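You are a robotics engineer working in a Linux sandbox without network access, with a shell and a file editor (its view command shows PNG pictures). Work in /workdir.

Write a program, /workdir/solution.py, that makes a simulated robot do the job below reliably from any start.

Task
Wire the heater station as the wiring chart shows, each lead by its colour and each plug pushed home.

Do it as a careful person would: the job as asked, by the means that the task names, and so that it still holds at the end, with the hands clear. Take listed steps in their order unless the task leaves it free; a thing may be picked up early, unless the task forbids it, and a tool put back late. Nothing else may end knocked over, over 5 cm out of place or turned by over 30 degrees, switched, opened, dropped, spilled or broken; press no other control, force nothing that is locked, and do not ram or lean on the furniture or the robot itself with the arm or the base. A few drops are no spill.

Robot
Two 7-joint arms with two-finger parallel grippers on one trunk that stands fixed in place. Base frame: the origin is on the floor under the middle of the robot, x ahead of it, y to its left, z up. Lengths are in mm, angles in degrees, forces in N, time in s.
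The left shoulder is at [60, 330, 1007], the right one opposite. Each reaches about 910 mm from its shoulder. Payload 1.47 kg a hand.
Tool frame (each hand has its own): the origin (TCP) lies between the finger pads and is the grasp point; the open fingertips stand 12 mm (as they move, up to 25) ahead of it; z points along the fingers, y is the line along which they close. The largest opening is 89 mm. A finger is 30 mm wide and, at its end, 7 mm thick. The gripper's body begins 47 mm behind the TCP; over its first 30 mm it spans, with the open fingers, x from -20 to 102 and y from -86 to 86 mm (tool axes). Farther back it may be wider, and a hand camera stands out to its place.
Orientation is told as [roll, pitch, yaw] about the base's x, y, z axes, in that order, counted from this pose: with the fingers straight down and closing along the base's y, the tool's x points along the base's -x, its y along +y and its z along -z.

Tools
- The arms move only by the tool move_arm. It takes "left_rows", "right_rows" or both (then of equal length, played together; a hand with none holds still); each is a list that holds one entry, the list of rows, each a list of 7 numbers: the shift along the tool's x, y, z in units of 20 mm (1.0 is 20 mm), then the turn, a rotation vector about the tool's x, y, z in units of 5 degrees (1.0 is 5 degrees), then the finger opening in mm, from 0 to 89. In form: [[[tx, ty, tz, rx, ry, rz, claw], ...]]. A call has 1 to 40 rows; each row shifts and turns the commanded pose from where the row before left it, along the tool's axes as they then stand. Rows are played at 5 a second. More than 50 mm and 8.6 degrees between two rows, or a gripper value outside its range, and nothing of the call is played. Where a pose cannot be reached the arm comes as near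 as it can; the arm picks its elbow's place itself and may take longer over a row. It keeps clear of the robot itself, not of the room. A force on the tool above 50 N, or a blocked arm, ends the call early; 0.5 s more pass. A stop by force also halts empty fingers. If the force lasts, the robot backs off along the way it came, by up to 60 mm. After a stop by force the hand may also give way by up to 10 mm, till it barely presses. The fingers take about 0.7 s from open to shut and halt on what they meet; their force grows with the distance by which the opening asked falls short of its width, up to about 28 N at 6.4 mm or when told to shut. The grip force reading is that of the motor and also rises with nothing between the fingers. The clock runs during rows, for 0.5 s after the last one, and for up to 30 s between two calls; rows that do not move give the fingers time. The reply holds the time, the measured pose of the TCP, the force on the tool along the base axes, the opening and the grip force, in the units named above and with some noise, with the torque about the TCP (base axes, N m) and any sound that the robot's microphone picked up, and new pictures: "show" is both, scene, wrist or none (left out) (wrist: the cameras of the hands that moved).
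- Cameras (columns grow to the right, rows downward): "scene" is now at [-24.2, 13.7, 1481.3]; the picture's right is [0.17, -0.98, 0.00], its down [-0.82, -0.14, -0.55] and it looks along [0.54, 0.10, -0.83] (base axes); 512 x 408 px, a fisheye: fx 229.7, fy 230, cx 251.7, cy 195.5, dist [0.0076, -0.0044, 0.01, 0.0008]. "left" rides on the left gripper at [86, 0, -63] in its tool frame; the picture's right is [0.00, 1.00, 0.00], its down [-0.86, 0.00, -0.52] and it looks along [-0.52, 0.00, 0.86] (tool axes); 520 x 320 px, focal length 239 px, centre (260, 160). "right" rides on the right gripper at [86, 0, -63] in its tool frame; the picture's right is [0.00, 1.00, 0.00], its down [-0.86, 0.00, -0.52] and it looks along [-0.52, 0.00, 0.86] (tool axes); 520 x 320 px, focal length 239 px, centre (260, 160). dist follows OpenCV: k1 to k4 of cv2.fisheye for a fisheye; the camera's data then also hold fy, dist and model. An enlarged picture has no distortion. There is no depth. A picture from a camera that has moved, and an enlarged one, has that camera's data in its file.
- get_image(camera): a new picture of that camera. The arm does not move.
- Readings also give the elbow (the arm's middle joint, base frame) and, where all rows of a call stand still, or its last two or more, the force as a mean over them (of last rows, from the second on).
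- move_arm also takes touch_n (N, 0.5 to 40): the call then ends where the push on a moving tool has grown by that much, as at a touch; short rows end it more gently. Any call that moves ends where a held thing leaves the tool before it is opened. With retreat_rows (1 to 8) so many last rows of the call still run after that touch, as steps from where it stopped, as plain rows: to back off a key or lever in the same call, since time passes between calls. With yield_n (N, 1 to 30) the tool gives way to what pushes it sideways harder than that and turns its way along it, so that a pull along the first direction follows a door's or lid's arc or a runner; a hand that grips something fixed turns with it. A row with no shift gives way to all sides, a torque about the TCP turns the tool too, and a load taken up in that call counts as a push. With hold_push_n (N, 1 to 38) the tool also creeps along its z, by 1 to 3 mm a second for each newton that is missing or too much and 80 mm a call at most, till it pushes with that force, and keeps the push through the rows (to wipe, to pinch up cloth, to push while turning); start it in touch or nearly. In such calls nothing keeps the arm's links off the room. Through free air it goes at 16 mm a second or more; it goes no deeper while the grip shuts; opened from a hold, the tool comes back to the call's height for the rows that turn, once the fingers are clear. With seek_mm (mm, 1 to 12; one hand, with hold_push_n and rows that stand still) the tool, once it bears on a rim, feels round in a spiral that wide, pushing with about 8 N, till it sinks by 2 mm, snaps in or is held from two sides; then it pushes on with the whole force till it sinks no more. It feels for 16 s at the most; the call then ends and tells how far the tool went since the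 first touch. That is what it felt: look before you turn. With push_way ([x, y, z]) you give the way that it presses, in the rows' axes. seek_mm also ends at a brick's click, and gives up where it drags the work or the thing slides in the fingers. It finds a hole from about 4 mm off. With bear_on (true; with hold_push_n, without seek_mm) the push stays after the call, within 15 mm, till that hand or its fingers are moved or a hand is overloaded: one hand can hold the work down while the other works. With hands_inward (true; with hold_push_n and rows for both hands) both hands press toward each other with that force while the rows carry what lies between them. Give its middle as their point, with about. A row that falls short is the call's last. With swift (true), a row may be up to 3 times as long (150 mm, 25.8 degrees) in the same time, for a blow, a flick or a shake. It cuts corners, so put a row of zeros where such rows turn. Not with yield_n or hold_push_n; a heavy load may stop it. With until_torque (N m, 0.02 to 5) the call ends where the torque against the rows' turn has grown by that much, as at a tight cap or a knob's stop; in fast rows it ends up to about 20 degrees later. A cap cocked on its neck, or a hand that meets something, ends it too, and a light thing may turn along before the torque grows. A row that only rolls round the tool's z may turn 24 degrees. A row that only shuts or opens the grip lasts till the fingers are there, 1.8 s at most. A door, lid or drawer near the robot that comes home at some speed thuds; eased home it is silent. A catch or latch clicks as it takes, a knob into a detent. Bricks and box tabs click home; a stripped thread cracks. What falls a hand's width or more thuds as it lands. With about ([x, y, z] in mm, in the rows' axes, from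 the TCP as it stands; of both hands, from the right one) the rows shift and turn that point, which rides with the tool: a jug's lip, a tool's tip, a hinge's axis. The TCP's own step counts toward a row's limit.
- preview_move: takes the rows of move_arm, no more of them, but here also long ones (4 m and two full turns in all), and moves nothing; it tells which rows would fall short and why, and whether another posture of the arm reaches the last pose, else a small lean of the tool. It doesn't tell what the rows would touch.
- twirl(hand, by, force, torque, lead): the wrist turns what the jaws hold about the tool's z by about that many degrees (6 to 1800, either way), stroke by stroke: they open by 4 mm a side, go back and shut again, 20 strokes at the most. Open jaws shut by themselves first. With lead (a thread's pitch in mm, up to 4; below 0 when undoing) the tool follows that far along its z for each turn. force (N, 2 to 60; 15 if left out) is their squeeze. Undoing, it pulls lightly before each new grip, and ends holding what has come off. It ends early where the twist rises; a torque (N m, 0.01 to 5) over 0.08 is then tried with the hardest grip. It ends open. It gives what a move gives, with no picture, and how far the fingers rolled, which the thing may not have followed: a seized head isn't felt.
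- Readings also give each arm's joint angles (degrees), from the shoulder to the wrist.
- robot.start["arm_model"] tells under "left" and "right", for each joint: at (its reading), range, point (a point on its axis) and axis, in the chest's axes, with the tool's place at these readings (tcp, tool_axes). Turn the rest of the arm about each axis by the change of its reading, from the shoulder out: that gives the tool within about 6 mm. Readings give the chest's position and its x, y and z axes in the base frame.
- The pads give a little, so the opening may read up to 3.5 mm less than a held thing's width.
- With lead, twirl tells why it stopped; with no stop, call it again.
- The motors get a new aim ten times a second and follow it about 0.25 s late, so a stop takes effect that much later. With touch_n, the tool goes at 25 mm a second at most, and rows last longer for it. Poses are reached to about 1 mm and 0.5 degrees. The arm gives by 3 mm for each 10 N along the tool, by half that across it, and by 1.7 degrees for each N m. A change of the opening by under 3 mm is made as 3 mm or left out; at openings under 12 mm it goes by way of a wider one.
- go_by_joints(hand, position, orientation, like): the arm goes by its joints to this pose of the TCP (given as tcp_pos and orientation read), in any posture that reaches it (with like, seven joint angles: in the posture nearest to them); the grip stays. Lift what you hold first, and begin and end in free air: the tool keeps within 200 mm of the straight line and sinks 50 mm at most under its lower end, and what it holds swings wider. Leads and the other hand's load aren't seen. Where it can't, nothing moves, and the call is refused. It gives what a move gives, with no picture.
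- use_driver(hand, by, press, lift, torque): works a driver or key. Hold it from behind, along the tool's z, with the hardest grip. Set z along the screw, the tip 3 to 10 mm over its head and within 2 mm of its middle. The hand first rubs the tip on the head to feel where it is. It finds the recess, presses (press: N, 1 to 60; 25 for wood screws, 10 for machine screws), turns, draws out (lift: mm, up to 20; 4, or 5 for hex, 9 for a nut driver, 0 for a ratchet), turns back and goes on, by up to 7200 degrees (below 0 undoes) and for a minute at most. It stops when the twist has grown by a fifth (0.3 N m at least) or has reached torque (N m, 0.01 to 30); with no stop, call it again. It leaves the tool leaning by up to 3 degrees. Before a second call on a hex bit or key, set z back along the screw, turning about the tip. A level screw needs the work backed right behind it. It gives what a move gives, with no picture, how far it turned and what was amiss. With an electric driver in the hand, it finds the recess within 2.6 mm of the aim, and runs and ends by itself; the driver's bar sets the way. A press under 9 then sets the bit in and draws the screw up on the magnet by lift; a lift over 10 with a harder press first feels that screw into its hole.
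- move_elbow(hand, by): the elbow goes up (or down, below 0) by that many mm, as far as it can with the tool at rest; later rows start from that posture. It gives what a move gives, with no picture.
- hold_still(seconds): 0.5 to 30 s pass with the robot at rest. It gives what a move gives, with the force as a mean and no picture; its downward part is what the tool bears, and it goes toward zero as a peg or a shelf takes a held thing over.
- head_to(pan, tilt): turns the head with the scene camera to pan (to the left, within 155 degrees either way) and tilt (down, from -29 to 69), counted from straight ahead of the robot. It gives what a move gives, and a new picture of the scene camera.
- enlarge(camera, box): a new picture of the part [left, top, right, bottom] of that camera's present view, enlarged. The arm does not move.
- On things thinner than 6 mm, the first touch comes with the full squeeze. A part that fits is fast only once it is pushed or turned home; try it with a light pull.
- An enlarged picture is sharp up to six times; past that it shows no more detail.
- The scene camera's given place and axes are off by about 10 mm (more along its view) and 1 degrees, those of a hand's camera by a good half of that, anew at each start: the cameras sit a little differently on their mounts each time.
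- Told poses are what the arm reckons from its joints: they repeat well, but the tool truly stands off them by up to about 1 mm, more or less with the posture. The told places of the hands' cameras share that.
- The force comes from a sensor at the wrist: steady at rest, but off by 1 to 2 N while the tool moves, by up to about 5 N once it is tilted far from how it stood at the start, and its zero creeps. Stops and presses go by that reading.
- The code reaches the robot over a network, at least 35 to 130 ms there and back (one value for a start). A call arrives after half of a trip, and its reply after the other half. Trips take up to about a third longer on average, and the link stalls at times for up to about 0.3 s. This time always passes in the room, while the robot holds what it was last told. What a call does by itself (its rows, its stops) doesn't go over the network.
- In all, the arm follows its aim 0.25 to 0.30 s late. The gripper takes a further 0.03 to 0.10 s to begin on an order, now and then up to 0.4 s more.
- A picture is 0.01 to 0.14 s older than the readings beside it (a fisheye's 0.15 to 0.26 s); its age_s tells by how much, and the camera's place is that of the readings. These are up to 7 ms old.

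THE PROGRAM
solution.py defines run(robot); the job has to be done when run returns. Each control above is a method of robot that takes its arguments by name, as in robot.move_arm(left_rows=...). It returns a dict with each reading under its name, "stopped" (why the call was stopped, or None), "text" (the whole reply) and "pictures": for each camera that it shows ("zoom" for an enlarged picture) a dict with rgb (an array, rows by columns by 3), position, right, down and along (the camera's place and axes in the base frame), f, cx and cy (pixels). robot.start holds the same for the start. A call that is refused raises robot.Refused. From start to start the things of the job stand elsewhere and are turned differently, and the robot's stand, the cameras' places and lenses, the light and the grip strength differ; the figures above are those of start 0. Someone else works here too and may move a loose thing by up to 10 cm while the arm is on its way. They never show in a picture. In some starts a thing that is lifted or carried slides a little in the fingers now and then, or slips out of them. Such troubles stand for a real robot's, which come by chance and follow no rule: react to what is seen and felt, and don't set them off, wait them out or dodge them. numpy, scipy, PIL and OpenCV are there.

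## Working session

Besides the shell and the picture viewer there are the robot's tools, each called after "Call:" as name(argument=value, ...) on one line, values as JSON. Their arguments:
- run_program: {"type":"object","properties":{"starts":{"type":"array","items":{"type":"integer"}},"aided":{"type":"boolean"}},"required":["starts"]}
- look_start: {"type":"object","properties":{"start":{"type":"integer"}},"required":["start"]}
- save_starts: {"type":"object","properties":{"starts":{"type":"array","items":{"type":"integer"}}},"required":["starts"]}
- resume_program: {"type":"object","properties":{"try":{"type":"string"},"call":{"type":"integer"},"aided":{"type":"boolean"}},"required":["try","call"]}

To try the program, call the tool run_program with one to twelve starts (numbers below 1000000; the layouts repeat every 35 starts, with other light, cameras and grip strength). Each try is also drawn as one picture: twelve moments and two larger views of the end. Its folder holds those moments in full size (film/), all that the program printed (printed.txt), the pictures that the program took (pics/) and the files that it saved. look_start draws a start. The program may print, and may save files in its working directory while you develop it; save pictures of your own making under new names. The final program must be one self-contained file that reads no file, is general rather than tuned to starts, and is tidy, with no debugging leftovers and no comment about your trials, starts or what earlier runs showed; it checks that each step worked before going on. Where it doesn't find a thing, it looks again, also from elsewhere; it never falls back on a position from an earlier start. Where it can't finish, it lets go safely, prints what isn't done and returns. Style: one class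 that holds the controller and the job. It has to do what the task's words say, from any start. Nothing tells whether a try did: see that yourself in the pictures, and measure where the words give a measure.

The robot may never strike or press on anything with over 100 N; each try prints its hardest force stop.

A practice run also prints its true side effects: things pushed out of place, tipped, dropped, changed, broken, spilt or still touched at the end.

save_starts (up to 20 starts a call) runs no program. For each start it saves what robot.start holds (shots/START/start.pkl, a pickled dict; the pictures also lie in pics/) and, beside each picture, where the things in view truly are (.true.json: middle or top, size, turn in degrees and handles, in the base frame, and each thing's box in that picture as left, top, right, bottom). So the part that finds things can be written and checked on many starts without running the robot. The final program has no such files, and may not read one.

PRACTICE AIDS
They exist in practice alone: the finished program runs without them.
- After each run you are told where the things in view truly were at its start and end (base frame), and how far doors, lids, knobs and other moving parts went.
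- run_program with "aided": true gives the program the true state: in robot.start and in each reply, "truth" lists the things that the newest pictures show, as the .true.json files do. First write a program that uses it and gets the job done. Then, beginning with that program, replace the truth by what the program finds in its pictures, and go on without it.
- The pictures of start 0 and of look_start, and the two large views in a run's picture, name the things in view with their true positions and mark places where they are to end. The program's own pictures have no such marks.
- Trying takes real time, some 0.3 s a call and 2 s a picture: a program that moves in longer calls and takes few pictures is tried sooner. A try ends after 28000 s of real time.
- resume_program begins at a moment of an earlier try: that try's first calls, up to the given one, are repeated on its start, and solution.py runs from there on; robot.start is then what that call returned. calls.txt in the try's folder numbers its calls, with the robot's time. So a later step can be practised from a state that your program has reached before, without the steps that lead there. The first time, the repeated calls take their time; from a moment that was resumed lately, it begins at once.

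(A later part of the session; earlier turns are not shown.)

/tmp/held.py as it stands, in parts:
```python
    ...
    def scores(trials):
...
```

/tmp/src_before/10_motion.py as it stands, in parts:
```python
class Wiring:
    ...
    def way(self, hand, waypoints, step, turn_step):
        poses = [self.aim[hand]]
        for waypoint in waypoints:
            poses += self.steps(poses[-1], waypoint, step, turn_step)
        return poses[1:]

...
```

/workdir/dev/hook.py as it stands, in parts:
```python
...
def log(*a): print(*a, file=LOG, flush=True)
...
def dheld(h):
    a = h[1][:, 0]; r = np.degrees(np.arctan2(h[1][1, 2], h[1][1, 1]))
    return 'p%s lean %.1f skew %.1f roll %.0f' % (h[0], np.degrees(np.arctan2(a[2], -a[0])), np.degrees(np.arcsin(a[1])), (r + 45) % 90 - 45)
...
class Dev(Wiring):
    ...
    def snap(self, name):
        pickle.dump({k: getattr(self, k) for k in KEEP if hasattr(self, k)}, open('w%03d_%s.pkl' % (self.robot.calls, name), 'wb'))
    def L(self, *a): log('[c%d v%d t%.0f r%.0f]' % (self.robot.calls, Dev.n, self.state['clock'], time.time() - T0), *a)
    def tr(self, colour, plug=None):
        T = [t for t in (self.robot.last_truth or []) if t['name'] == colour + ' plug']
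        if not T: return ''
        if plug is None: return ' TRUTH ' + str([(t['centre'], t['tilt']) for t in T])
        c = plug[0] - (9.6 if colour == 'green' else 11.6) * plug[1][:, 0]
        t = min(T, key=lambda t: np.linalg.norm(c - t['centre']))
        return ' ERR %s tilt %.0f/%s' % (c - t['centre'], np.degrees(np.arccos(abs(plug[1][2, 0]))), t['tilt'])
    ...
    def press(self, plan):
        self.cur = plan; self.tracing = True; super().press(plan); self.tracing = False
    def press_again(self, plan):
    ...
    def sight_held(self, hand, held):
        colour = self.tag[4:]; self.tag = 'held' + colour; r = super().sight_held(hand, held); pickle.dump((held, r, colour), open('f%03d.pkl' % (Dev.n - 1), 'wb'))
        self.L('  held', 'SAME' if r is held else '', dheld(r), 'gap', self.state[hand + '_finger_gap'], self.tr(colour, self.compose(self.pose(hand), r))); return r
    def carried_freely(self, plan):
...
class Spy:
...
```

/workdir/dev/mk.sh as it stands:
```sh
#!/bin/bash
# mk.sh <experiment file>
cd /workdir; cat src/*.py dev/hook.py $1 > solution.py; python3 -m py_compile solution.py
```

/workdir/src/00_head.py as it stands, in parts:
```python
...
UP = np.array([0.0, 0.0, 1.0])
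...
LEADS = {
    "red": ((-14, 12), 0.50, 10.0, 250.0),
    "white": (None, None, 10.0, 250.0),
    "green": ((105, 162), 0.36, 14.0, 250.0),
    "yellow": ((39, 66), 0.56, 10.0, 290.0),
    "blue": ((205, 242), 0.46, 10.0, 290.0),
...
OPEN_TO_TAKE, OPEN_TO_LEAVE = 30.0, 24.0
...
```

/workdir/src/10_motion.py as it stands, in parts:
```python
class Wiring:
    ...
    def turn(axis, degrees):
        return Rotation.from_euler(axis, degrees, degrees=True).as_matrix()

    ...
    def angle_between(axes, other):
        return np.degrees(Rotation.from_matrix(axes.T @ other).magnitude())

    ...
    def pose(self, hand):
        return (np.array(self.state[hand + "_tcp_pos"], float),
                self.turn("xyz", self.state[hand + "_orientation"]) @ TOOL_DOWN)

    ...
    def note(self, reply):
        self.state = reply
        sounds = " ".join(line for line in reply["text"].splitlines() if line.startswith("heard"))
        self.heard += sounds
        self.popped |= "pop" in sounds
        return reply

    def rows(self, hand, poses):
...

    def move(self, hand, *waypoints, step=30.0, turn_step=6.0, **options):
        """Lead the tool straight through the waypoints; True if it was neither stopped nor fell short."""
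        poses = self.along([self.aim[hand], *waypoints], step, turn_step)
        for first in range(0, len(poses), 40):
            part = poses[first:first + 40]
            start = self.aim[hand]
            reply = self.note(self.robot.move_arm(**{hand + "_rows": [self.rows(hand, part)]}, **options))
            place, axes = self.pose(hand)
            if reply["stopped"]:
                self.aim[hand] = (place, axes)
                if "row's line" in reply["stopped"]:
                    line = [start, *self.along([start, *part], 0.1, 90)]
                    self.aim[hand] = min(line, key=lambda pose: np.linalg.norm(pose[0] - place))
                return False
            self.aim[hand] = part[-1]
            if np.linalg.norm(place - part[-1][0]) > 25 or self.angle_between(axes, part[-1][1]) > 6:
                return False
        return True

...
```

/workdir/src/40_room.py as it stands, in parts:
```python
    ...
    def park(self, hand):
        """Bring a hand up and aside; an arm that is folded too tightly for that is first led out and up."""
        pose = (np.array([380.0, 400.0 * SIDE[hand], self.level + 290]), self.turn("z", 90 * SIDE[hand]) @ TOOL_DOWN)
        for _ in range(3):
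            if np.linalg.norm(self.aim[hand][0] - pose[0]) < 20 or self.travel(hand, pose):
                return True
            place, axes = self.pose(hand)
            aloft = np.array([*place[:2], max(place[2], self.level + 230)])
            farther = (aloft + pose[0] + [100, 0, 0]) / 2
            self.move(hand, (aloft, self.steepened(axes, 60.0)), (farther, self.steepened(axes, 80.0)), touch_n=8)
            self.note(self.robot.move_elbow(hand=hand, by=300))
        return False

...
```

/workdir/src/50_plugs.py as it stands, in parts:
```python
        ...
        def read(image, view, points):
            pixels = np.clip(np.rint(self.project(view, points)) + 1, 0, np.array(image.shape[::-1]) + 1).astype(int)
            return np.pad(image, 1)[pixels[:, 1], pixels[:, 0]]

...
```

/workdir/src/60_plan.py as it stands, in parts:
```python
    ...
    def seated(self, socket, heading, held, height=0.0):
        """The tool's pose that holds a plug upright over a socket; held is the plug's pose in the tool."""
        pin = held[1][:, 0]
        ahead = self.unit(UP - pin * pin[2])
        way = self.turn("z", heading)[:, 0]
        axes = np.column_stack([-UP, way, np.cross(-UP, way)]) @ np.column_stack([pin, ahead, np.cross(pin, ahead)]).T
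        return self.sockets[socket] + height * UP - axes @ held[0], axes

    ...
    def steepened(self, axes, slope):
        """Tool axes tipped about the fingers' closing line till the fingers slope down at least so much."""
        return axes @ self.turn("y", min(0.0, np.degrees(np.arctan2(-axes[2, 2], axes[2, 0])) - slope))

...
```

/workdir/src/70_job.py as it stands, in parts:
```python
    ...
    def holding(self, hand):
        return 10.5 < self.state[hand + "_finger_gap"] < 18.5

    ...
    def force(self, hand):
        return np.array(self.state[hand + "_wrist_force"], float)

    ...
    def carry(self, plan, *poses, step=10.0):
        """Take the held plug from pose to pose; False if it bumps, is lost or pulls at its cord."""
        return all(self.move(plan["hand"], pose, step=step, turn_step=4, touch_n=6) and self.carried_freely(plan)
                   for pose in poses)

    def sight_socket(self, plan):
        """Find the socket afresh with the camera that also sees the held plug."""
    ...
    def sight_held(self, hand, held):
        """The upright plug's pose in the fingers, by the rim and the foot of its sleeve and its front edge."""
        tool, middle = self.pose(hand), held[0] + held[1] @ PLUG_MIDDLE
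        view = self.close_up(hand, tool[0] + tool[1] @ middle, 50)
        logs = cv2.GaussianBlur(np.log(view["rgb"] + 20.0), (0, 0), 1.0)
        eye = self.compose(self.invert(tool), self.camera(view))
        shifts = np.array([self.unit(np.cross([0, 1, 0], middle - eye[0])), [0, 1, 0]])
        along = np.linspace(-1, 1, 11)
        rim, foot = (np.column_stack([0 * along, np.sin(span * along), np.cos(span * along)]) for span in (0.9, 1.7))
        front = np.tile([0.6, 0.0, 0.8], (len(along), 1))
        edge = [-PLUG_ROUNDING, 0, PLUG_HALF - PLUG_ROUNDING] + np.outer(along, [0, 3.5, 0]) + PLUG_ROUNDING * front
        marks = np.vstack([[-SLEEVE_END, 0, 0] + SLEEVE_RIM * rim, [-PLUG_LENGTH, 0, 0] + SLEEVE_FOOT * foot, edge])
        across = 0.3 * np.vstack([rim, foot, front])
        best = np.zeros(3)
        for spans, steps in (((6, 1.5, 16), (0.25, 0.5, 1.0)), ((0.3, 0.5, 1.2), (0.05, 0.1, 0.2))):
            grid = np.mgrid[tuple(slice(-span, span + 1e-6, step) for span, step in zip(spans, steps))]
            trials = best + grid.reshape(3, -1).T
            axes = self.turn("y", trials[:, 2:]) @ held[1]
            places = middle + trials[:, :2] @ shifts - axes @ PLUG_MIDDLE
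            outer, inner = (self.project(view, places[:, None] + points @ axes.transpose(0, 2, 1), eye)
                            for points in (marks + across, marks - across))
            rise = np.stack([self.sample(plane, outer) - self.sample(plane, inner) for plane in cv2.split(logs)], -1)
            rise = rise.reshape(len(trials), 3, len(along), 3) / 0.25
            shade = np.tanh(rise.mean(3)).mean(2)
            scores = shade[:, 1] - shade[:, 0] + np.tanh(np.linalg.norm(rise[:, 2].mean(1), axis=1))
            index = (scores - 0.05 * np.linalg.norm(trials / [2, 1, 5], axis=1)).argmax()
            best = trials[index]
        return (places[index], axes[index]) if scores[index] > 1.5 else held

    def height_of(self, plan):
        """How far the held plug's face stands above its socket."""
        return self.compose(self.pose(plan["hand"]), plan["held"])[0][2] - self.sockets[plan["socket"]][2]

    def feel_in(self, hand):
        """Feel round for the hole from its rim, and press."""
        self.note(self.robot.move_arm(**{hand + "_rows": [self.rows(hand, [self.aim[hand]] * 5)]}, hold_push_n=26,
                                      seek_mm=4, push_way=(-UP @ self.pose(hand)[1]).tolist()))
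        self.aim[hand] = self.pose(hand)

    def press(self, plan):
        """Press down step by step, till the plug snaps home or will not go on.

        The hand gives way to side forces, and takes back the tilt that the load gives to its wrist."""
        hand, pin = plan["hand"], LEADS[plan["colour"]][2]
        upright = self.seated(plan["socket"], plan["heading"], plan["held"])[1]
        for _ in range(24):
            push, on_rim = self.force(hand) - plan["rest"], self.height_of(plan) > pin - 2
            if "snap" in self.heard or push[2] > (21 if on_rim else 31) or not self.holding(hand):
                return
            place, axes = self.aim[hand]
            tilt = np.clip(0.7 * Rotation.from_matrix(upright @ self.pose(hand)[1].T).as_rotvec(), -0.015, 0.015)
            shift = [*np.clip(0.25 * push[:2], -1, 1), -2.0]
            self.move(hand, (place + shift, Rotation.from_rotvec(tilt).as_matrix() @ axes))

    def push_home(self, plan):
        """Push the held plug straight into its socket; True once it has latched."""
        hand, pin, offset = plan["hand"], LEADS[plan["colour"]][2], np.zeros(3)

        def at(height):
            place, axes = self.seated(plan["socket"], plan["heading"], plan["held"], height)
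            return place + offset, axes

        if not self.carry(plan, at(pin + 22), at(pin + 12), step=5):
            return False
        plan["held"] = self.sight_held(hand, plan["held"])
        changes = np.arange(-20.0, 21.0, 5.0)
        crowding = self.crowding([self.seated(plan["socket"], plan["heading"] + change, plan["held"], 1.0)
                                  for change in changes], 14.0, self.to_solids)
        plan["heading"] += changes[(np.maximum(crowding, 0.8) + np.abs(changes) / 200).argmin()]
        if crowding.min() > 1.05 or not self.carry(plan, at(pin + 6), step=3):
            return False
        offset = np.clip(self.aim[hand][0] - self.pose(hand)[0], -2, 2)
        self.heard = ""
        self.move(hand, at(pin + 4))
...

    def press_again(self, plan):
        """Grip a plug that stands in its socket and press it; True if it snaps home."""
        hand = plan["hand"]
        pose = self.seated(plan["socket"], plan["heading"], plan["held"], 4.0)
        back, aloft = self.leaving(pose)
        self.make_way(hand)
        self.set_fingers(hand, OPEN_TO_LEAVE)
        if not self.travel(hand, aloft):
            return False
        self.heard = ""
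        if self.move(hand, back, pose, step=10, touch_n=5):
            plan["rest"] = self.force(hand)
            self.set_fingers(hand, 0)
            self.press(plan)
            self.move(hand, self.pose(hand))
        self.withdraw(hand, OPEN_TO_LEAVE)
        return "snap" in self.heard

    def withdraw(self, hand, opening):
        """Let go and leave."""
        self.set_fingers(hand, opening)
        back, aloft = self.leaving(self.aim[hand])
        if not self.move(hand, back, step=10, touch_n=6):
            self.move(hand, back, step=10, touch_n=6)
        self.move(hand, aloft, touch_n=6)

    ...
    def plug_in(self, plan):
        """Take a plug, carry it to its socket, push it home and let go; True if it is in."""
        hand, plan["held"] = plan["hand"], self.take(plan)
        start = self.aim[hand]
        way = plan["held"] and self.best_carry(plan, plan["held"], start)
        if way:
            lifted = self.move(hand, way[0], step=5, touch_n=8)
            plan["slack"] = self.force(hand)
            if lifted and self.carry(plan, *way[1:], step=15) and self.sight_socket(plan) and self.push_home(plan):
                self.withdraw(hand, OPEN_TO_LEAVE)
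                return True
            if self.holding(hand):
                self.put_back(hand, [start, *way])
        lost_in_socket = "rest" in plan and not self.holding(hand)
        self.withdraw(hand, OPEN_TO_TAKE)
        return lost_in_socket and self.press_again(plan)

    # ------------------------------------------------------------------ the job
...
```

```bash
cd /workdir && awk '$3=="enlarge"||$3=="get_image"{n++} n>=0{print $0, n}' runs/022_start337/calls.txt | awk '$1>=490 && $1<=565' | awk '{printf "%s %s %s; ", $1,$2,$4}' | sed 's/move_arm/m/g'; echo; ls runs/022_start337/pics | grep png | awk -F_ '$1>=530 && $1<=610' | tr '\n' ' '
```

```text
490 935.9 go_by_joints; 491 940.8 m; 492 940.9 preview_move; 493 940.9 enlarge; 494 942.8 m; 495 944.8 m; 496 946.6 m; 497 948.8 m; 498 951.4 m; 499 954.6 m; 500 956.4 m; 501 957.8 m; 502 958.6 m; 503 958.6 enlarge; 504 961.5 m; 505 962.5 m; 506 962.5 enlarge; 507 964.1 m; 508 964.9 m; 509 965.7 m; 510 966.5 m; 511 967.3 m; 512 968.1 m; 513 968.9 m; 514 969.7 m; 515 970.5 m; 516 971.3 m; 517 972.1 m; 518 972.9 m; 519 973.7 m; 520 974.5 m; 521 975.3 m; 522 976.1 m; 523 977.0 m; 524 977.8 m; 525 978.6 m; 526 995.4 m; 527 996.2 m; 528 997.0 m; 529 998.0 m; 530 998.8 m; 531 999.6 m; 532 1000.4 m; 533 1001.2 m; 534 1002.0 m; 535 1002.8 m; 536 1003.6 m; 537 1004.4 m; 538 1005.3 m; 539 1006.1 m; 540 1006.9 m; 541 1008.5 m; 542 1010.1 m; 543 1011.0 m; 544 1011.8 m; 545 1012.6 m; 546 1013.4 m; 547 1014.2 m; 548 1025.3 m; 549 1026.9 m; 550 1029.3 m; 551 1035.3 m; 552 1037.0 go_by_joints; 553 1038.8 m; 554 1041.1 go_by_joints; 555 1041.2 get_image; 556 1043.7 go_by_joints; 557 1043.8 get_image; 558 1047.6 go_by_joints; 559 1047.6 get_image; 560 1049.8 go_by_joints; 561 1049.9 get_image; 562 1073.7 go_by_joints; 563 1073.7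 enlarge; 564 1080.0 go_by_joints; 565 1080.0 enlarge; 
530_right.png 532_right.png 534_zoom.png 536_zoom.png 538_zoom.png 543_zoom.png 554_zoom.png 557_zoom.png 607_right.png 609_right.png 
```

```bash
cd /workdir && cat > solution.py <<'E'
import numpy as np
from PIL import Image
def show(r):
    print(r['clock'], r['right_tcp_pos'], r['right_orientation'], r['right_wrist_force'], r['right_finger_gap'], [(t['name'],t['centre'],t.get('tilt')) for t in r.get('truth',[]) if t['name'] in ('blue plug','wand dock')])
def run(robot):
    show(robot.start)
    r=robot.enlarge(camera='right',box=[180,150,340,250]); print(r.get('truth') and [(t['name'],t['centre'],t.get('tilt')) for t in r['truth'] if t['name'] in ('blue plug','wand dock')])
    r=robot.get_image(camera='right'); print(r.get('truth') and [(t['name'],t['centre'],t.get('tilt')) for t in r['truth'] if t['name'] in ('blue plug','wand dock')])
E
```

```text
(no output)
```

Call:
resume_program(try="022_start337", call=516, aided=true)

```text
start 337: the program ran to its end; ended at 971 s after 2 calls; force stops 0; side effects: hs blue lead b is still touched; picture: runs/025_start337/film.png
truly, at the start (base frame, mm): red lead middle [579.0, 219.0, 754.0]; red plug middle [580.0, 356.0, 757.0], turned 43.0 degrees; red plug middle [581.0, 82.0, 757.0], turned 135.0 degrees; white lead middle [536.0, 219.0, 754.0]; white plug middle [537.0, 355.0, 757.0], turned 43.0 degrees; white plug middle [538.0, 82.0, 757.0], turned 135.0 degrees; green lead middle [493.0, 218.0, 754.0]; green plug middle [494.0, 357.0, 757.0], turned 60.0 degrees; green plug middle [495.0, 79.0, 757.0], turned 119.0 degrees; yellow lead middle [573.0, -141.0, 754.0]; yellow plug middle [575.0, -4.0, 757.0], turned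 24.0 degrees; yellow plug middle [576.0, -278.0, 757.0], turned 150.0 degrees; blue lead middle [515.0, -142.0, 754.0]; blue plug middle [517.0, -5.0, 757.0], turned 24.0 degrees; blue plug middle [518.0, -278.0, 757.0], turned 150.0 degrees; coil stand middle [663.0, -126.0, 796.0], turned -90.0 degrees
truly, at the end (base frame, mm): red lead middle [680.0, 131.0, 879.0]; red plug middle [673.0, 97.0, 803.0], turned -160.0 degrees; red plug middle [673.0, 169.0, 803.0], turned 21.0 degrees; white lead middle [678.0, 258.0, 878.0]; white plug middle [672.0, 299.0, 803.0], turned 152.0 degrees; white plug middle [673.0, 209.0, 803.0], turned 20.0 degrees; green lead middle [729.0, -25.0, 840.0]; green plug middle [757.0, -97.0, 801.0], turned 62.0 degrees; green plug middle [673.0, 58.0, 801.0], turned 12.0 degrees; yellow lead middle [675.0, -41.0, 880.0]; yellow plug middle [670.0, -98.0, 803.0], turned 161.0 degrees; yellow plug middle [673.0, 20.0, 803.0], turned -1.0 degrees; blue lead middle [648.0, -131.0, 821.0]; blue plug middle [564.0, -45.0, 762.0], turned 147.0 degrees; blue plug middle [678.0, -223.0, 810.0], turned 31.0 degrees; wand dock middle [703.0, -240.0, 808.0], turned -90.0 degrees
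971.3 [659.3, -232.0, 824.4] [-0.2, 65.0, -150.1] [1.0, 0.4, 9.7] 13.2 [('blue plug', [564.0, -45.0, 762.0], 68), ('blue plug', [678.0, -223.0, 810.0], 8), ('wand dock', [703.0, -240.0, 808.0], 0)]
[('blue plug', [564.0, -45.0, 762.0], 68), ('blue plug', [678.0, -223.0, 810.0], 8), ('wand dock', [703.0, -240.0, 808.0], 0)]
[('blue plug', [564.0, -45.0, 762.0], 68), ('blue plug', [678.0, -223.0, 810.0], 8), ('wand dock', [703.0, -240.0, 808.0], 0)]
```

```bash
cd /workdir && cp -r src src_022 && grep -n "failures" src/*.py && python - <<'E'
def sub(f,a,b):
    s=open(f).read(); assert s.count(a)==1,(f,a,s.count(a)); open(f,'w').write(s.replace(a,b))
sub('src/10_motion.py' if 'def move(self' in open('src/10_motion.py').read() else 'src/00_head.py','''            if reply["stopped"]:
                self.aim[hand] = (place, axes)
                if "row's line" in reply["stopped"]:
''','''            if reply["stopped"] or "out of reach" in reply["text"]:
                self.aim[hand] = (place, axes)
                if "row's line" in (reply["stopped"] or ""):
''')
sub('src/40_room.py','''an arm that is folded too tightly for that is first led out and up."""''','''an arm too folded or stretched for that is first led part of the way."""''')
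sub('src/40_room.py','''            self.move(hand, (aloft, self.steepened(axes, 60.0)), (farther, self.steepened(axes, 80.0)), touch_n=8)
''','''            self.move(hand, (aloft, self.steepened(axes, 60.0)), touch_n=8)
            self.move(hand, (farther, self.steepened(axes, 80.0)), touch_n=8)
''')
J='src/70_job.py'
sub(J,'''        """The upright plug's pose in the fingers, by the rim and the foot of its sleeve and its front edge."""''',
 '''        """The plug's pose in the fingers, by its sleeve's rim and foot and its front edge; None if they don't show."""''')
sub(J,'((6, 1.5, 16), (0.25, 0.5, 1.0))','((8, 5, 36), (1 / 3, 0.5, 1.2))')
sub(J,'''            scores = shade[:, 1] - shade[:, 0] + np.tanh(np.linalg.norm(rise[:, 2].mean(1), axis=1))
            index = (scores - 0.05 * np.linalg.norm(trials / [2, 1, 5], axis=1)).argmax()
            best = trials[index]
        return (places[index], axes[index]) if scores[index] > 1.5 else held
''','''            scores = np.column_stack([-shade[:, 0], shade[:, 1], np.tanh(np.linalg.norm(rise[:, 2].mean(1), axis=1))])
            index = (scores.sum(1) - 0.05 * np.linalg.norm(trials / [2, 2, 8], axis=1)).argmax()
            best = trials[index]
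        return (places[index], axes[index]) if scores[index].sum() > 1.5 and scores[index].min() > 0.3 else None
''')
s=open(J).read()
a=s.index('    def feel_in(self'); b=s.index('    def press_again(self')
s=s[:a]+'''    def feel_in(self, hand):
        """Feel round lightly for the hole from its rim."""
        self.note(self.robot.move_arm(**{hand + "_rows": [self.rows(hand, [self.aim[hand]] * 5)]}, hold_push_n=11,
                                      seek_mm=4, push_way=(-UP @ self.pose(hand)[1]).tolist()))
        self.aim[hand] = self.pose(hand)

    def press(self, plan):
        """Press down step by step, till the plug snaps home or will not go on.  Gives how far it sank in touch.

        The hand gives way to side forces, but not so far that it would shove the device along,
        and it takes back the tilt that the load gives to its wrist."""
        hand, pin = plan["hand"], LEADS[plan["colour"]][2]
        upright = self.seated(plan["socket"], plan["heading"], plan["held"])[1]
        start, heights = self.pose(hand)[0], []
        for _ in range(24):
            push, height = self.force(hand) - plan["rest"], self.height_of(plan)
            heights += [height] * int(push[2] > 2)
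            shoved = np.linalg.norm((self.pose(hand)[0] - start)[:2]) > 6
            if "snap" in self.heard or push[2] > (21 if height > pin - 2 else 31) or shoved or not self.holding(hand):
                break
            place, axes = self.aim[hand]
            tilt = np.clip(0.7 * Rotation.from_matrix(upright @ self.pose(hand)[1].T).as_rotvec(), -0.015, 0.015)
            shift = [*np.clip(0.25 * push[:2], -1, 1), -2.0]
            self.move(hand, (place + shift, Rotation.from_rotvec(tilt).as_matrix() @ axes))
        return np.ptp(heights) if heights else 0.0

    def line_up(self, plan):
        """Hold the plug upright over its socket, by how it really sits in the fingers, with room for the hand."""
        pin, changes = LEADS[plan["colour"]][2], np.arange(-20.0, 21.0, 5.0)
        for _ in range(3):
            over = [self.seated(plan["socket"], plan["heading"], plan["held"], pin + gap) for gap in (22, 12)]
            if not self.carry(plan, *over, step=5):
                return False
            held = self.sight_held(plan["hand"], plan["held"])
            if held is None and self.failures < 2:
                return False
            before, plan["held"] = plan["held"], held or plan["held"]
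            crowding = self.crowding([self.seated(plan["socket"], plan["heading"] + change, plan["held"], 1.0)
                                      for change in changes], 14.0, self.to_solids)
            plan["heading"] += changes[(np.maximum(crowding, 0.8) + np.abs(changes) / 200).argmin()]
            if crowding.min() > 1.05:
                return False
            if self.angle_between(before[1], plan["held"][1]) < 9:
                return True
        return False

    def push_home(self, plan):
        """Push the lined-up plug straight into its socket; True once it has snapped home."""
        hand, pin = plan["hand"], LEADS[plan["colour"]][2]
        place, axes = self.seated(plan["socket"], plan["heading"], plan["held"], pin + 6)
        if not self.carry(plan, (place, axes), step=3):
            return False
        self.heard = ""
        self.move(hand, (place + np.clip(place - self.pose(hand)[0], -2, 2) - 2 * UP, axes))
        plan["rest"] = self.force(hand)
        sunk = self.press(plan)
        if "snap" not in self.heard and self.holding(hand):
            if sunk < 2:
                self.feel_in(hand)
            self.press(plan)
        self.move(hand, self.pose(hand))
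        return "snap" in self.heard

'''+s[b:]
open(J,'w').write(s)
sub(J,'''            if lifted and self.carry(plan, *way[1:], step=15) and self.sight_socket(plan) and self.push_home(plan):
''','''            arrived = lifted and self.carry(plan, *way[1:], step=15)
            if arrived and self.sight_socket(plan) and self.line_up(plan) and self.push_home(plan):
''')
sub(J,'''        lost_in_socket = "rest" in plan and not self.holding(hand)
        self.withdraw(hand, OPEN_TO_TAKE)
        return lost_in_socket and self.press_again(plan)
''','''        left_in_socket = "rest" in plan and np.linalg.norm(self.pose(hand)[0] - self.sockets[plan["socket"]]) < 60
        self.withdraw(hand, OPEN_TO_LEAVE if left_in_socket else OPEN_TO_TAKE)
        return left_in_socket and self.press_again(plan)
''')
H='dev/hook.py'
sub(H,'''        self.cur = plan; self.tracing = True; super().press(plan); self.tracing = False''','''        self.cur = plan; self.tracing = True; p0 = self.pose(plan['hand'])[0]; r = super().press(plan); self.tracing = False
        self.trace.append('[sunk %.1f drift %.1f]' % (r, np.linalg.norm((self.pose(plan['hand'])[0] - p0)[:2]))); return r''')
sub(H,'''        self.L('  held', 'SAME' if r is held else '', dheld(r),''','''        if r is None: self.L('  NOT MADE OUT', self.tr(colour)); return r
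        self.L('  held', 'by %.0f' % self.angle_between(held[1], r[1]), dheld(r),''')
E
grep -n "def seated" -A22 src/60_plan.py; grep -n "def leaving" -A10 src/60_plan.py; awk 'length>120' src/*.py
```

```text
src/10_motion.py:30:        self.failures = 0
src/60_plan.py:166:                    costs += landing[socket] - anyway[socket] + 0.5 * self.failures * self.dice.random()
src/70_job.py:283:        self.failures = 0
src/70_job.py:284:        while self.failures < 5:
src/70_job.py:296:                self.failures += 1
50:    def seated(self, socket, heading, held, height=0.0):
51-        """The tool's pose that holds a plug upright over a socket; held is the plug's pose in the tool."""
52-        pin = held[1][:, 0]
53-        ahead = self.unit(UP - pin * pin[2])
54-        way = self.turn("z", heading)[:, 0]
55-        axes = np.column_stack([-UP, way, np.cross(-UP, way)]) @ np.column_stack([pin, ahead, np.cross(pin, ahead)]).T
56-        return self.sockets[socket] + height * UP - axes @ held[0], axes
57-
58-    def landing_cost(self, colour, free, socket):
59-        """How awkwardly the free plug of a lead will lie once the other one is in this socket."""
60-        offset = (free[0] - self.sockets[socket]) * [1, 1, 0]
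61-        span, distance = LEADS[colour][3] - 50.0, np.linalg.norm(offset)
62-        place = free[0] - offset * max(0.0, 1 - span / distance)
63-        camera = 0.4 * place + 0.6 * self.sockets[socket] + 90 * UP
64-        return (max(0.0, 70 - self.to_solids(place, board=False)) / 25) ** 2 + max(0.0, span - 30 - distance) / 30 \
65-            + 1.5 * (1 - self.unit(offset) @ free[1][:, 0]) + (90 - self.to_cords(but=colour)(camera)) / 20
66-
67-    def seat_costs(self, colour, socket, headings, held, other_end):
68-        """For each heading of the hand at a socket: how cramped it is there, and how badly the cord runs."""
69-        poses = [self.seated(socket, heading, held) for heading in headings]
70-        others = self.to_cords(but=colour)
71-        ways = [poses, [self.backed(pose, 25) for pose in poses], [self.backed(pose, 50) for pose in poses]]
72-        solid = np.max([self.crowding(way, OPEN_TO_LEAVE, self.to_solids) for way in ways], 0)
91:    def leaving(self, pose):
92-        """The poses by which the open hand draws back along its fingers, then rises clear of the cords."""
93-        place, axes = self.backed(pose, 45)
94-        rise = UP * max(0.0, self.level + 170 - place[2])
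95-        return [(place, axes), (place - 35.0 * axes[:, 2] * [1, 1, 0] + rise, self.steepened(axes, 55.0))]
96-
97-    def carry_way(self, plan, held, start, swerve, height):
98-        """Tool poses that take the held plug from where it lies to before its socket."""
99-        first, last = self.compose(start, held), self.compose(self.sight_pose(plan, held), held)
100-        line = (last[0] - first[0]) * [1, 1, 0]
101-        aloft = np.array([*first[0][:2], self.level + height])
```

```bash
cd /workdir && grep -l "out of reach" runs/*/log.txt; python - <<'E'
def sub(f,a,b):
    s=open(f).read(); assert s.count(a)==1,(f,a,s.count(a)); open(f,'w').write(s.replace(a,b))
sub('src/70_job.py','''        sunk = self.press(plan)
        if "snap" not in self.heard and self.holding(hand):
            if sunk < 2:
                self.feel_in(hand)
            self.press(plan)
''','''        if self.press(plan) < 2 and "snap" not in self.heard and self.holding(hand):
            self.feel_in(hand)
            self.press(plan)
''')
E
cat > dev/e11.py <<'E'

class Stress(Dev):
    """Spoils the first try at each socket, to exercise the recoveries."""
    done = set()
    def line_up(self, plan):
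        r = super().line_up(plan)
        if r and plan['socket'] not in self.done:
            faults = [(3, 0, 0), (0, 0, 9), (0, 3, 0), (0, 0, -9), (-3, 0, 0), (0, -3, 0), (2, 2, 0), (-3, 2, 6), (3, -2, 0), (0, 0, 14)]
            x, y, t = faults[(len(self.done) + int(self.robot.start['right_tcp_pos'][0])) % 10]; self.done.add(plan['socket'])
            self.sockets[plan['socket']] = self.sockets[plan['socket']] + [x, y, 0]
            plan['held'] = (plan['held'][0], self.turn('y', t) @ plan['held'][1])
            self.L('  FAULT', plan['socket'], x, y, t)
        return r
def run(robot):
    w=Stress(Spy(robot)); pickle.dump(robot.start,open('start.pkl','wb'))
    w.run(); w.snap('end'); w.L('END')
E
dev/mk.sh dev/e11.py
```

```text
runs/019_start3/log.txt
runs/023_start300/log.txt
runs/024_start0/log.txt
```

Call:
run_program(starts=[300,490,337], aided=true)

```text
start 300: the program ran to its end; ended at 1772 s after 863 calls; force stops 0; side effects: none; picture: runs/026_start300/film.png
truly, at the start (base frame, mm): red lead middle [587.0, 281.0, 754.0]; red plug middle [590.0, 418.0, 757.0], turned 42.0 degrees; red plug middle [588.0, 145.0, 757.0], turned 134.0 degrees; white lead middle [544.0, 282.0, 754.0]; white plug middle [547.0, 418.0, 757.0], turned 42.0 degrees; white plug middle [545.0, 145.0, 757.0], turned 134.0 degrees; green lead middle [501.0, 282.0, 754.0]; green plug middle [504.0, 421.0, 757.0], turned 60.0 degrees; green plug middle [502.0, 143.0, 757.0], turned 118.0 degrees; yellow lead middle [577.0, -79.0, 754.0]; yellow plug middle [580.0, 58.0, 757.0], turned 23.0 degrees; yellow plug middle [579.0, -215.0, 757.0], turned 150.0 degrees; blue lead middle [519.0, -78.0, 754.0]; blue plug middle [522.0, 58.0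, 757.0], turned 23.0 degrees; blue plug middle [521.0, -215.0, 757.0], turned 150.0 degrees; coil stand middle [667.0, -64.0, 796.0], turned -90.0 degrees
truly, at the end (base frame, mm): red lead middle [689.0, 194.0, 880.0]; red plug middle [681.0, 159.0, 805.0], turned -162.0 degrees; red plug middle [679.0, 230.0, 803.0], turned 22.0 degrees; white lead middle [687.0, 319.0, 878.0]; white plug middle [679.0, 270.0, 803.0], turned 19.0 degrees; green lead middle [742.0, 39.0, 843.0]; green plug middle [780.0, -24.0, 801.0], turned -6.0 degrees; green plug middle [680.0, 120.0, 801.0], turned 11.0 degrees; yellow lead middle [688.0, 23.0, 879.0]; yellow plug middle [671.0, -41.0, 803.0], turned 159.0 degrees; yellow plug middle [679.0, 82.0, 803.0], turned -2.0 degrees; blue lead middle [672.0, -58.0, 858.0]; blue plug middle [678.0, 45.0, 803.0], turned -180.0 degrees; blue plug middle [676.0, -161.0, 803.0], turned 31.0 degrees
All five leads are wired as the chart shows.

start 490: the program ran to its end; ended at 1774 s after 920 calls; force stops 1, the hardest at 50 N; side effects: none; picture: runs/026_start490/film.png
truly, at the start (base frame, mm): red lead middle [576.0, 127.0, 754.0]; red plug middle [577.0, 264.0, 757.0], turned 43.0 degrees; red plug middle [577.0, -10.0, 757.0], turned 135.0 degrees; white lead middle [533.0, 127.0, 754.0]; white plug middle [534.0, 264.0, 757.0], turned 43.0 degrees; white plug middle [534.0, -10.0, 757.0], turned 135.0 degrees; green lead middle [490.0, 127.0, 754.0]; green plug middle [491.0, 266.0, 757.0], turned 60.0 degrees; green plug middle [491.0, -12.0, 757.0], turned 118.0 degrees; yellow lead middle [567.0, -233.0, 754.0]; yellow plug middle [570.0, -96.0, 757.0], turned 24.0 degrees; yellow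 plug middle [570.0, -370.0, 757.0], turned 150.0 degrees; blue lead middle [509.0, -233.0, 754.0]; blue plug middle [512.0, -96.0, 757.0], turned 24.0 degrees; blue plug middle [512.0, -370.0, 757.0], turned 150.0 degrees; coil stand middle [657.0, -218.0, 796.0], turned -90.0 degrees
truly, at the end (base frame, mm): red lead middle [682.0, 39.0, 877.0]; red plug middle [669.0, 5.0, 803.0], turned 92.0 degrees; red plug middle [669.0, 77.0, 803.0], turned 38.0 degrees; white lead middle [692.0, 164.0, 870.0]; white plug middle [670.0, 207.0, 803.0], turned -170.0 degrees; white plug middle [670.0, 117.0, 804.0], turned 18.0 degrees; green lead middle [723.0, -124.0, 833.0]; green plug middle [751.0, -189.0, 801.0], turned 63.0 degrees; green plug middle [668.0, -34.0, 801.0], turned 7.0 degrees; yellow lead middle [676.0, -127.0, 881.0]; yellow plug middle [664.0, -182.0, 803.0], turned 159.0 degrees; yellow plug middle [668.0, -72.0, 803.0], turned -1.0 degrees; blue lead middle [662.0, -210.0, 860.0]; blue plug middle [666.0, -109.0, 804.0], turned -179.0 degrees; blue plug middle [664.0, -311.0, 803.0], turned 27.0 degrees; wand dock middle [691.0, -327.0, 808.0], turned -92.0 degrees
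All five leads are wired as the chart shows.

start 337: the program ran to its end; ended at 1717 s after 879 calls; force stops 0; side effects: none; picture: runs/026_start337/film.png
truly, at the start (base frame, mm): red lead middle [579.0, 219.0, 754.0]; red plug middle [580.0, 356.0, 757.0], turned 43.0 degrees; red plug middle [581.0, 82.0, 757.0], turned 135.0 degrees; white lead middle [536.0, 219.0, 754.0]; white plug middle [537.0, 355.0, 757.0], turned 43.0 degrees; white plug middle [538.0, 82.0, 757.0], turned 135.0 degrees; green lead middle [493.0, 218.0, 754.0]; green plug middle [494.0, 357.0, 757.0], turned 60.0 degrees; green plug middle [495.0, 79.0, 757.0], turned 119.0 degrees; yellow lead middle [573.0, -141.0, 754.0]; yellow plug middle [575.0, -4.0, 757.0], turned 24.0 degrees; yellow plug middle [576.0, -278.0, 757.0], turned 150.0 degrees; blue lead middle [515.0, -142.0, 754.0]; blue plug middle [517.0, -5.0, 757.0], turned 24.0 degrees; blue plug middle [518.0, -278.0, 757.0], turned 150.0 degrees; coil stand middle [663.0, -126.0, 796.0], turned -90.0 degrees
truly, at the end (base frame, mm): red lead middle [668.0, 126.0, 876.0]; red plug middle [671.0, 85.0, 803.0], turned 106.0 degrees; red plug middle [653.0, 172.0, 803.0], turned 7.0 degrees; white lead middle [670.0, 259.0, 878.0]; white plug middle [655.0, 212.0, 804.0], turned 11.0 degrees; green lead middle [728.0, -27.0, 840.0]; green plug middle [757.0, -98.0, 801.0], turned 155.0 degrees; green plug middle [668.0, 47.0, 801.0], turned 6.0 degrees; yellow lead middle [677.0, -42.0, 882.0]; yellow plug middle [672.0, -97.0, 803.0], turned 159.0 degrees; yellow plug middle [665.0, 9.0, 803.0], turned -5.0 degrees; blue lead middle [668.0, -127.0, 863.0]; blue plug middle [663.0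, -29.0, 803.0], turned 179.0 degrees; blue plug middle [672.0, -223.0, 803.0], turned 29.0 degrees
All five leads are wired as the chart shows.
```

```bash
cd /workdir && for s in 300 490 337; do echo == $s; python - $s <<'E'
import sys,re
L=open(f'runs/026_start{sys.argv[1]}/log.txt').read().splitlines()
for l in L:
    if 'FAULT' in l: print(re.sub(r'\[c(\d+).*?\]',r'c\1',l,1),end=' ')
    elif ' seek ' in l: print('seek',re.search(r'\[[-\d., ]+\]',l[20:]).group(0) if re.search(r'\[[-\d., ]+\]',l[20:]) else l[-60:],end=' ')
    elif ' trace ' in l: print(' '.join(re.findall(r'\S+ \[sunk.*?\]',l)),end=' ')
    elif 'PUSH' in l: print(re.search(r'PUSH \w+',l).group(0),re.findall(r'\((\[[\d., -]+8\d\d.0\], \d+)\)',l))
    elif re.search('STOP|NOT |AGAIN|pop|inspect|socket False|TEXT|REFUSED|travel',l): print('   ',l[:170])
E
done | sed 's/\.0\b//g; s/  */ /g'
```

```text
== 300
c56 FAULT ('power supply', 1) 0 3 0 seek [-0.2, -2.6, -3.9] 8.4:22/4/0.5 [sunk 0.1 drift 0.1] -1.2:12/1/0.2 [sunk 4.8 drift 1.6] PUSH True ['[679, 230, 803], 1']
c114 FAULT ('controller', 0) 0 0 -9 3.7:32/1/0.3 [sunk 3.7 drift 1.1] PUSH False ['[678, 157, 808], 9', '[679, 230, 803], 0']
-2.1:23/1/0.2 [sunk 9.9 drift 0.4] PUSH True ['[682, 159, 805], 5', '[679, 230, 803], 1']
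c229 FAULT ('power supply', 0) -3 0 0 0.9:10/2/0.1 [sunk 7.6 drift 2] PUSH True ['[679, 270, 803], 0']
c277 FAULT ('jar warmer', 0) 0 -3 0 0.4:11/1/0.3 [sunk 7.7 drift 1.9] PUSH True ['[682, 361, 803], 0', '[679, 270, 803], 0']
c326 FAULT ('controller', 1) 2 2 0 seek [-0.9, -0.7, -7.3] 12.7:22/3/0.4 [sunk 0.1 drift 0.5] -1.3:13/4/0.4 [sunk 5.3 drift 2.3] PUSH True ['[680, 120, 801], 1']
c385 FAULT ('heat probe', 0) -3 2 6 seek [0.7, 1.2, 0.1] 12.8:21/3/0.5 [sunk 0.1 drift 0.8] 12.2:21/3/0.4 [sunk 0.2 drift 0.9] PUSH False ['[761, -33, 815], 5', '[680, 120, 801], 1']
 [c453 v96 t965 r2648] socket False [0. 0. 0.]
 [c468 v102 t1017 r2821] inspect 5 {('heat probe', 0): array([23.9, 11.1, 0. ])}
-1.5:12/2/0.2 [sunk 13.1 drift 0.9] PUSH True ['[780, -24, 801], 1', '[680, 120, 801], 1']
c555 FAULT ('coil stand', 0) 3 -2 0 seek [-5.9, -4.4, -3.4] 10.5:21/4/0.5 [sunk 0.1 drift 1.4] 0.6:11/2/0.1 [sunk 5.1 drift 1.9] PUSH True ['[671, -41, 803], 1']
c610 FAULT ('controller', 2) 0 0 14 -1:33/3/0.2 [sunk 7.9 drift 4.2] PUSH False ['[671, -41, 803], 0', '[688, 82, 810], 22']
1.9:10/2/0.1 [sunk 9.4 drift 1.2] PUSH True ['[671, -41, 803], 0', '[680, 82, 803], 1']
c722 FAULT ('wand dock', 0) 3 0 0 seek [-4.8, 3.6, -4.1] 10.4:22/4/0.4 [sunk 0.1 drift 0.4] 0.6:12/3/0.2 [sunk 4.5 drift 1.6] PUSH True ['[676, -161, 803], 0']
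c777 FAULT ('controller', 3) 0 0 9 3.8:31/2/0.3 [sunk 8.4 drift 0.7] PUSH False ['[681, 44, 807], 8', '[676, -161, 803], 0']
-0:11/0/0.3 [sunk 8.4 drift 1.5] PUSH True ['[678, 45, 803], 0', '[676, -161, 803], 0']
 [c861 v178 t1758 r5134] inspect 10 {}
== 490
c56 FAULT ('power supply', 1) -3 0 0 0.1:11/0/0.5 [sunk 7.3 drift 1.1] PUSH True ['[669, 77, 803], 1']
c105 FAULT ('controller', 0) 0 -3 0 -4.4:31/2/0.5 [sunk 12 drift 1.7] PUSH False ['[669, 0, 813], 5', '[669, 77, 803], 1']
-3.9:32/2/0.2 [sunk 12 drift 5.4] PUSH False ['[666, 3, 808], 12', '[669, 77, 803], 1']
-1.1:13/1/0.1 [sunk 9.4 drift 1.7] PUSH True ['[669, 4, 803], 1', '[669, 77, 803], 1']
c281 FAULT ('jar warmer', 0) 2 2 0 -3.9:34/3/0.4 [sunk 10.5 drift 2.9] PUSH False ['[670, 211, 812], 12']
c343 FAULT ('power supply', 0) -3 2 6 0.3:15/1/0.4 [sunk 7.7 drift 3] PUSH True ['[670, 117, 804], 4']
-1.3:11/1/0.1 [sunk 9.5 drift 0.7] PUSH True ['[669, 207, 803], 1', '[670, 117, 804], 2']
c445 FAULT ('controller', 1) 3 -2 0 seek [-1.1, 4.2, -5.2] 14.5:22/1/0.6 [sunk 0.1 drift 0.3] 0.1:11/2/0.3 [sunk 6.9 drift 3.8] PUSH True ['[669, -33, 801], 1']
c506 FAULT ('heat probe', 0) 0 0 14 -4.4:3/1/0.2 [sunk 14.6 drift 1.5] PUSH False ['[755, -192, 810], 9', '[669, -34, 801], 2']
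 [c553 v110 t1110 r2912] travel failed right [603.7 135.1 838.2]
 [c553 v110 t1110 r2912] travel failed right [600.2 143.6 836.4]
 [c553 v110 t1110 r2912] travel failed right [603.7 135.1 838.2]
seek [-1.5, 2.1, -8.4] 11.4:6/3/0.2 [sunk 0.4 drift 0.5] -2.5:15/1/0.1 [sunk 5.8 drift 0.8] PUSH True ['[751, -190, 801], 1', '[670, -34, 801], 2']
c646 FAULT ('coil stand', 0) 3 0 0 seek [-3.7, 7.4, -3.4] 8.2:22/3/0.8 [sunk 0.1 drift 0.4] -1.1:11/4/0.2 [sunk 4.6 drift 2] PUSH True ['[664, -183, 803], 0']
c701 FAULT ('controller', 2) 0 0 9 -3.7:32/3/0.1 [sunk 9.4 drift 1.9] PUSH False ['[664, -183, 803], 0', '[671, -71, 807], 6']
-1.5:10/2/0.4 [sunk 7.5 drift 0.6] PUSH True ['[664, -183, 803], 0', '[669, -71, 803], 0']
c812 FAULT ('wand dock', 0) 0 3 0 seek [-6.1, 7.5, -3.4] 9.3:24/4/0.3 [sunk 0.1 drift 0.4] -0.2:10/2/1.8 [sunk 4.7 drift 3.1] PUSH True ['[664, -311, 803], 1']
c867 FAULT ('controller', 3) 0 0 -9 -3.9:33/2/0.2 [sunk 11.7 drift 1.9] PUSH False ['[667, -109, 806], 8', '[664, -311, 803], 0']
 [c908 v163 t1743 r4936] AGAIN ('controller', 3) True 4.5:1/4/0.2 4.4:4/5/0.2 4.5:7/5/0.5 3.6:7/3/0.3 2.1:8/3/0.5 [sunk 2.4 drift 0.2]
 [c918 v169 t1758 r4980] inspect 10 {}
== 337
c56 FAULT ('power supply', 1) 3 0 0 seek [-13.3, -1.2, -3] 10.7:21/3/0.4 [sunk 0.1 drift 0.6] 1.4:12/3/1.3 [sunk 5.6 drift 2.6] PUSH True ['[662, 166, 803], 2']
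c109 FAULT ('controller', 0) 0 0 9 5:32/2/0.3 [sunk 4.5 drift 0.4] PUSH False ['[676, 96, 808], 9', '[661, 165, 803], 0']
0.1:11/2/0.4 [sunk 7.5 drift 0.8] PUSH True ['[673, 96, 803], 1', '[661, 165, 803], 1']
c217 FAULT ('power supply', 0) 0 3 0 seek [-8.3, 5, -3.8] 11:23/3/0.7 [sunk 0.1 drift 0.7] 1.6:10/7/2.6 [sunk 4.4 drift 1.2] PUSH True ['[655, 212, 803], 2']
c269 FAULT ('jar warmer', 0) 0 0 -9 5.5:32/3/0.4 [sunk 3.7 drift 0.9] PUSH False ['[670, 301, 808], 9', '[654, 213, 804], 2']
1.3:8/3/0.4 [sunk 8.6 drift 0.8] PUSH True ['[673, 299, 803], 1', '[654, 212, 804], 1']
c372 FAULT ('controller', 1) -3 0 0 1.7:10/3/0.2 [sunk 13.5 drift 2.6] PUSH True ['[674, 58, 801], 1']
c423 FAULT ('heat probe', 0) 0 -3 0 seek [0, 1.6, -7.5] 12.5:22/3/0.3 [sunk 0.1 drift 0.1] -1.7:13/1/0.2 [sunk 6.1 drift 1.1] PUSH True ['[757, -98, 801], 0', '[673, 58, 801], 1']
c495 FAULT ('coil stand', 0) 2 2 0 -1.9:10/3/0.3 [sunk 9 drift 1.1] PUSH True ['[672, -97, 803], 0']
c546 FAULT ('controller', 2) -3 2 6 seek [-3.7, 10.8, 0.1] 5.9:31/2/0.1 [sunk 0.4 drift 0.8] 4.1:32/4/0.5 [sunk 1.5 drift 0.6] PUSH False ['[672, -97, 803], 0', '[667, 33, 812], 10']
-3.2:11/6/0.2 [sunk 9.6 drift 0.6] PUSH True ['[672, -97, 803], 0', '[674, 20, 803], 0']
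c670 FAULT ('wand dock', 0) 3 -2 0 seek [-4.9, 4.7, -4.3] 8.6:21/2/0.4 [sunk 0.1 drift 0.6] -0.9:10/3/0.6 [sunk 4.4 drift 1.3] PUSH True ['[673, -223, 803], 1']
c724 FAULT ('controller', 3) 0 0 14 seek [-6.1, -10.2, 3] 3.4:31/1/0.6 [sunk 1.6 drift 2.5] 2.4:32/1/0.5 [sunk 3.6 drift 0.1] PUSH False ['[673, -28, 809], 18', '[672, -223, 803], 1']
 [c800 v160 t1562 r4422] socket False [0. 0. 0.]
 [c815 v166 t1601 r4536] inspect 9 {('controller', 0): array([-11., -12., 0.]), ('controller', 1): array([-11., -12., 0.]), ('controller', 2): array([-11., -12., 0.]
-3.1:11/2/0.1 [sunk 7.7 drift 1.2] PUSH True ['[663, -29, 803], 0', '[672, -223, 803], 1']
 [c877 v182 t1702 r4809] inspect 10 {}<stdin>:4: DeprecationWarning: 'count' is passed as positional argument
<stdin>:4: DeprecationWarning: 'count' is passed as positional argument
<stdin>:4: DeprecationWarning: 'count' is passed as positional argument
```

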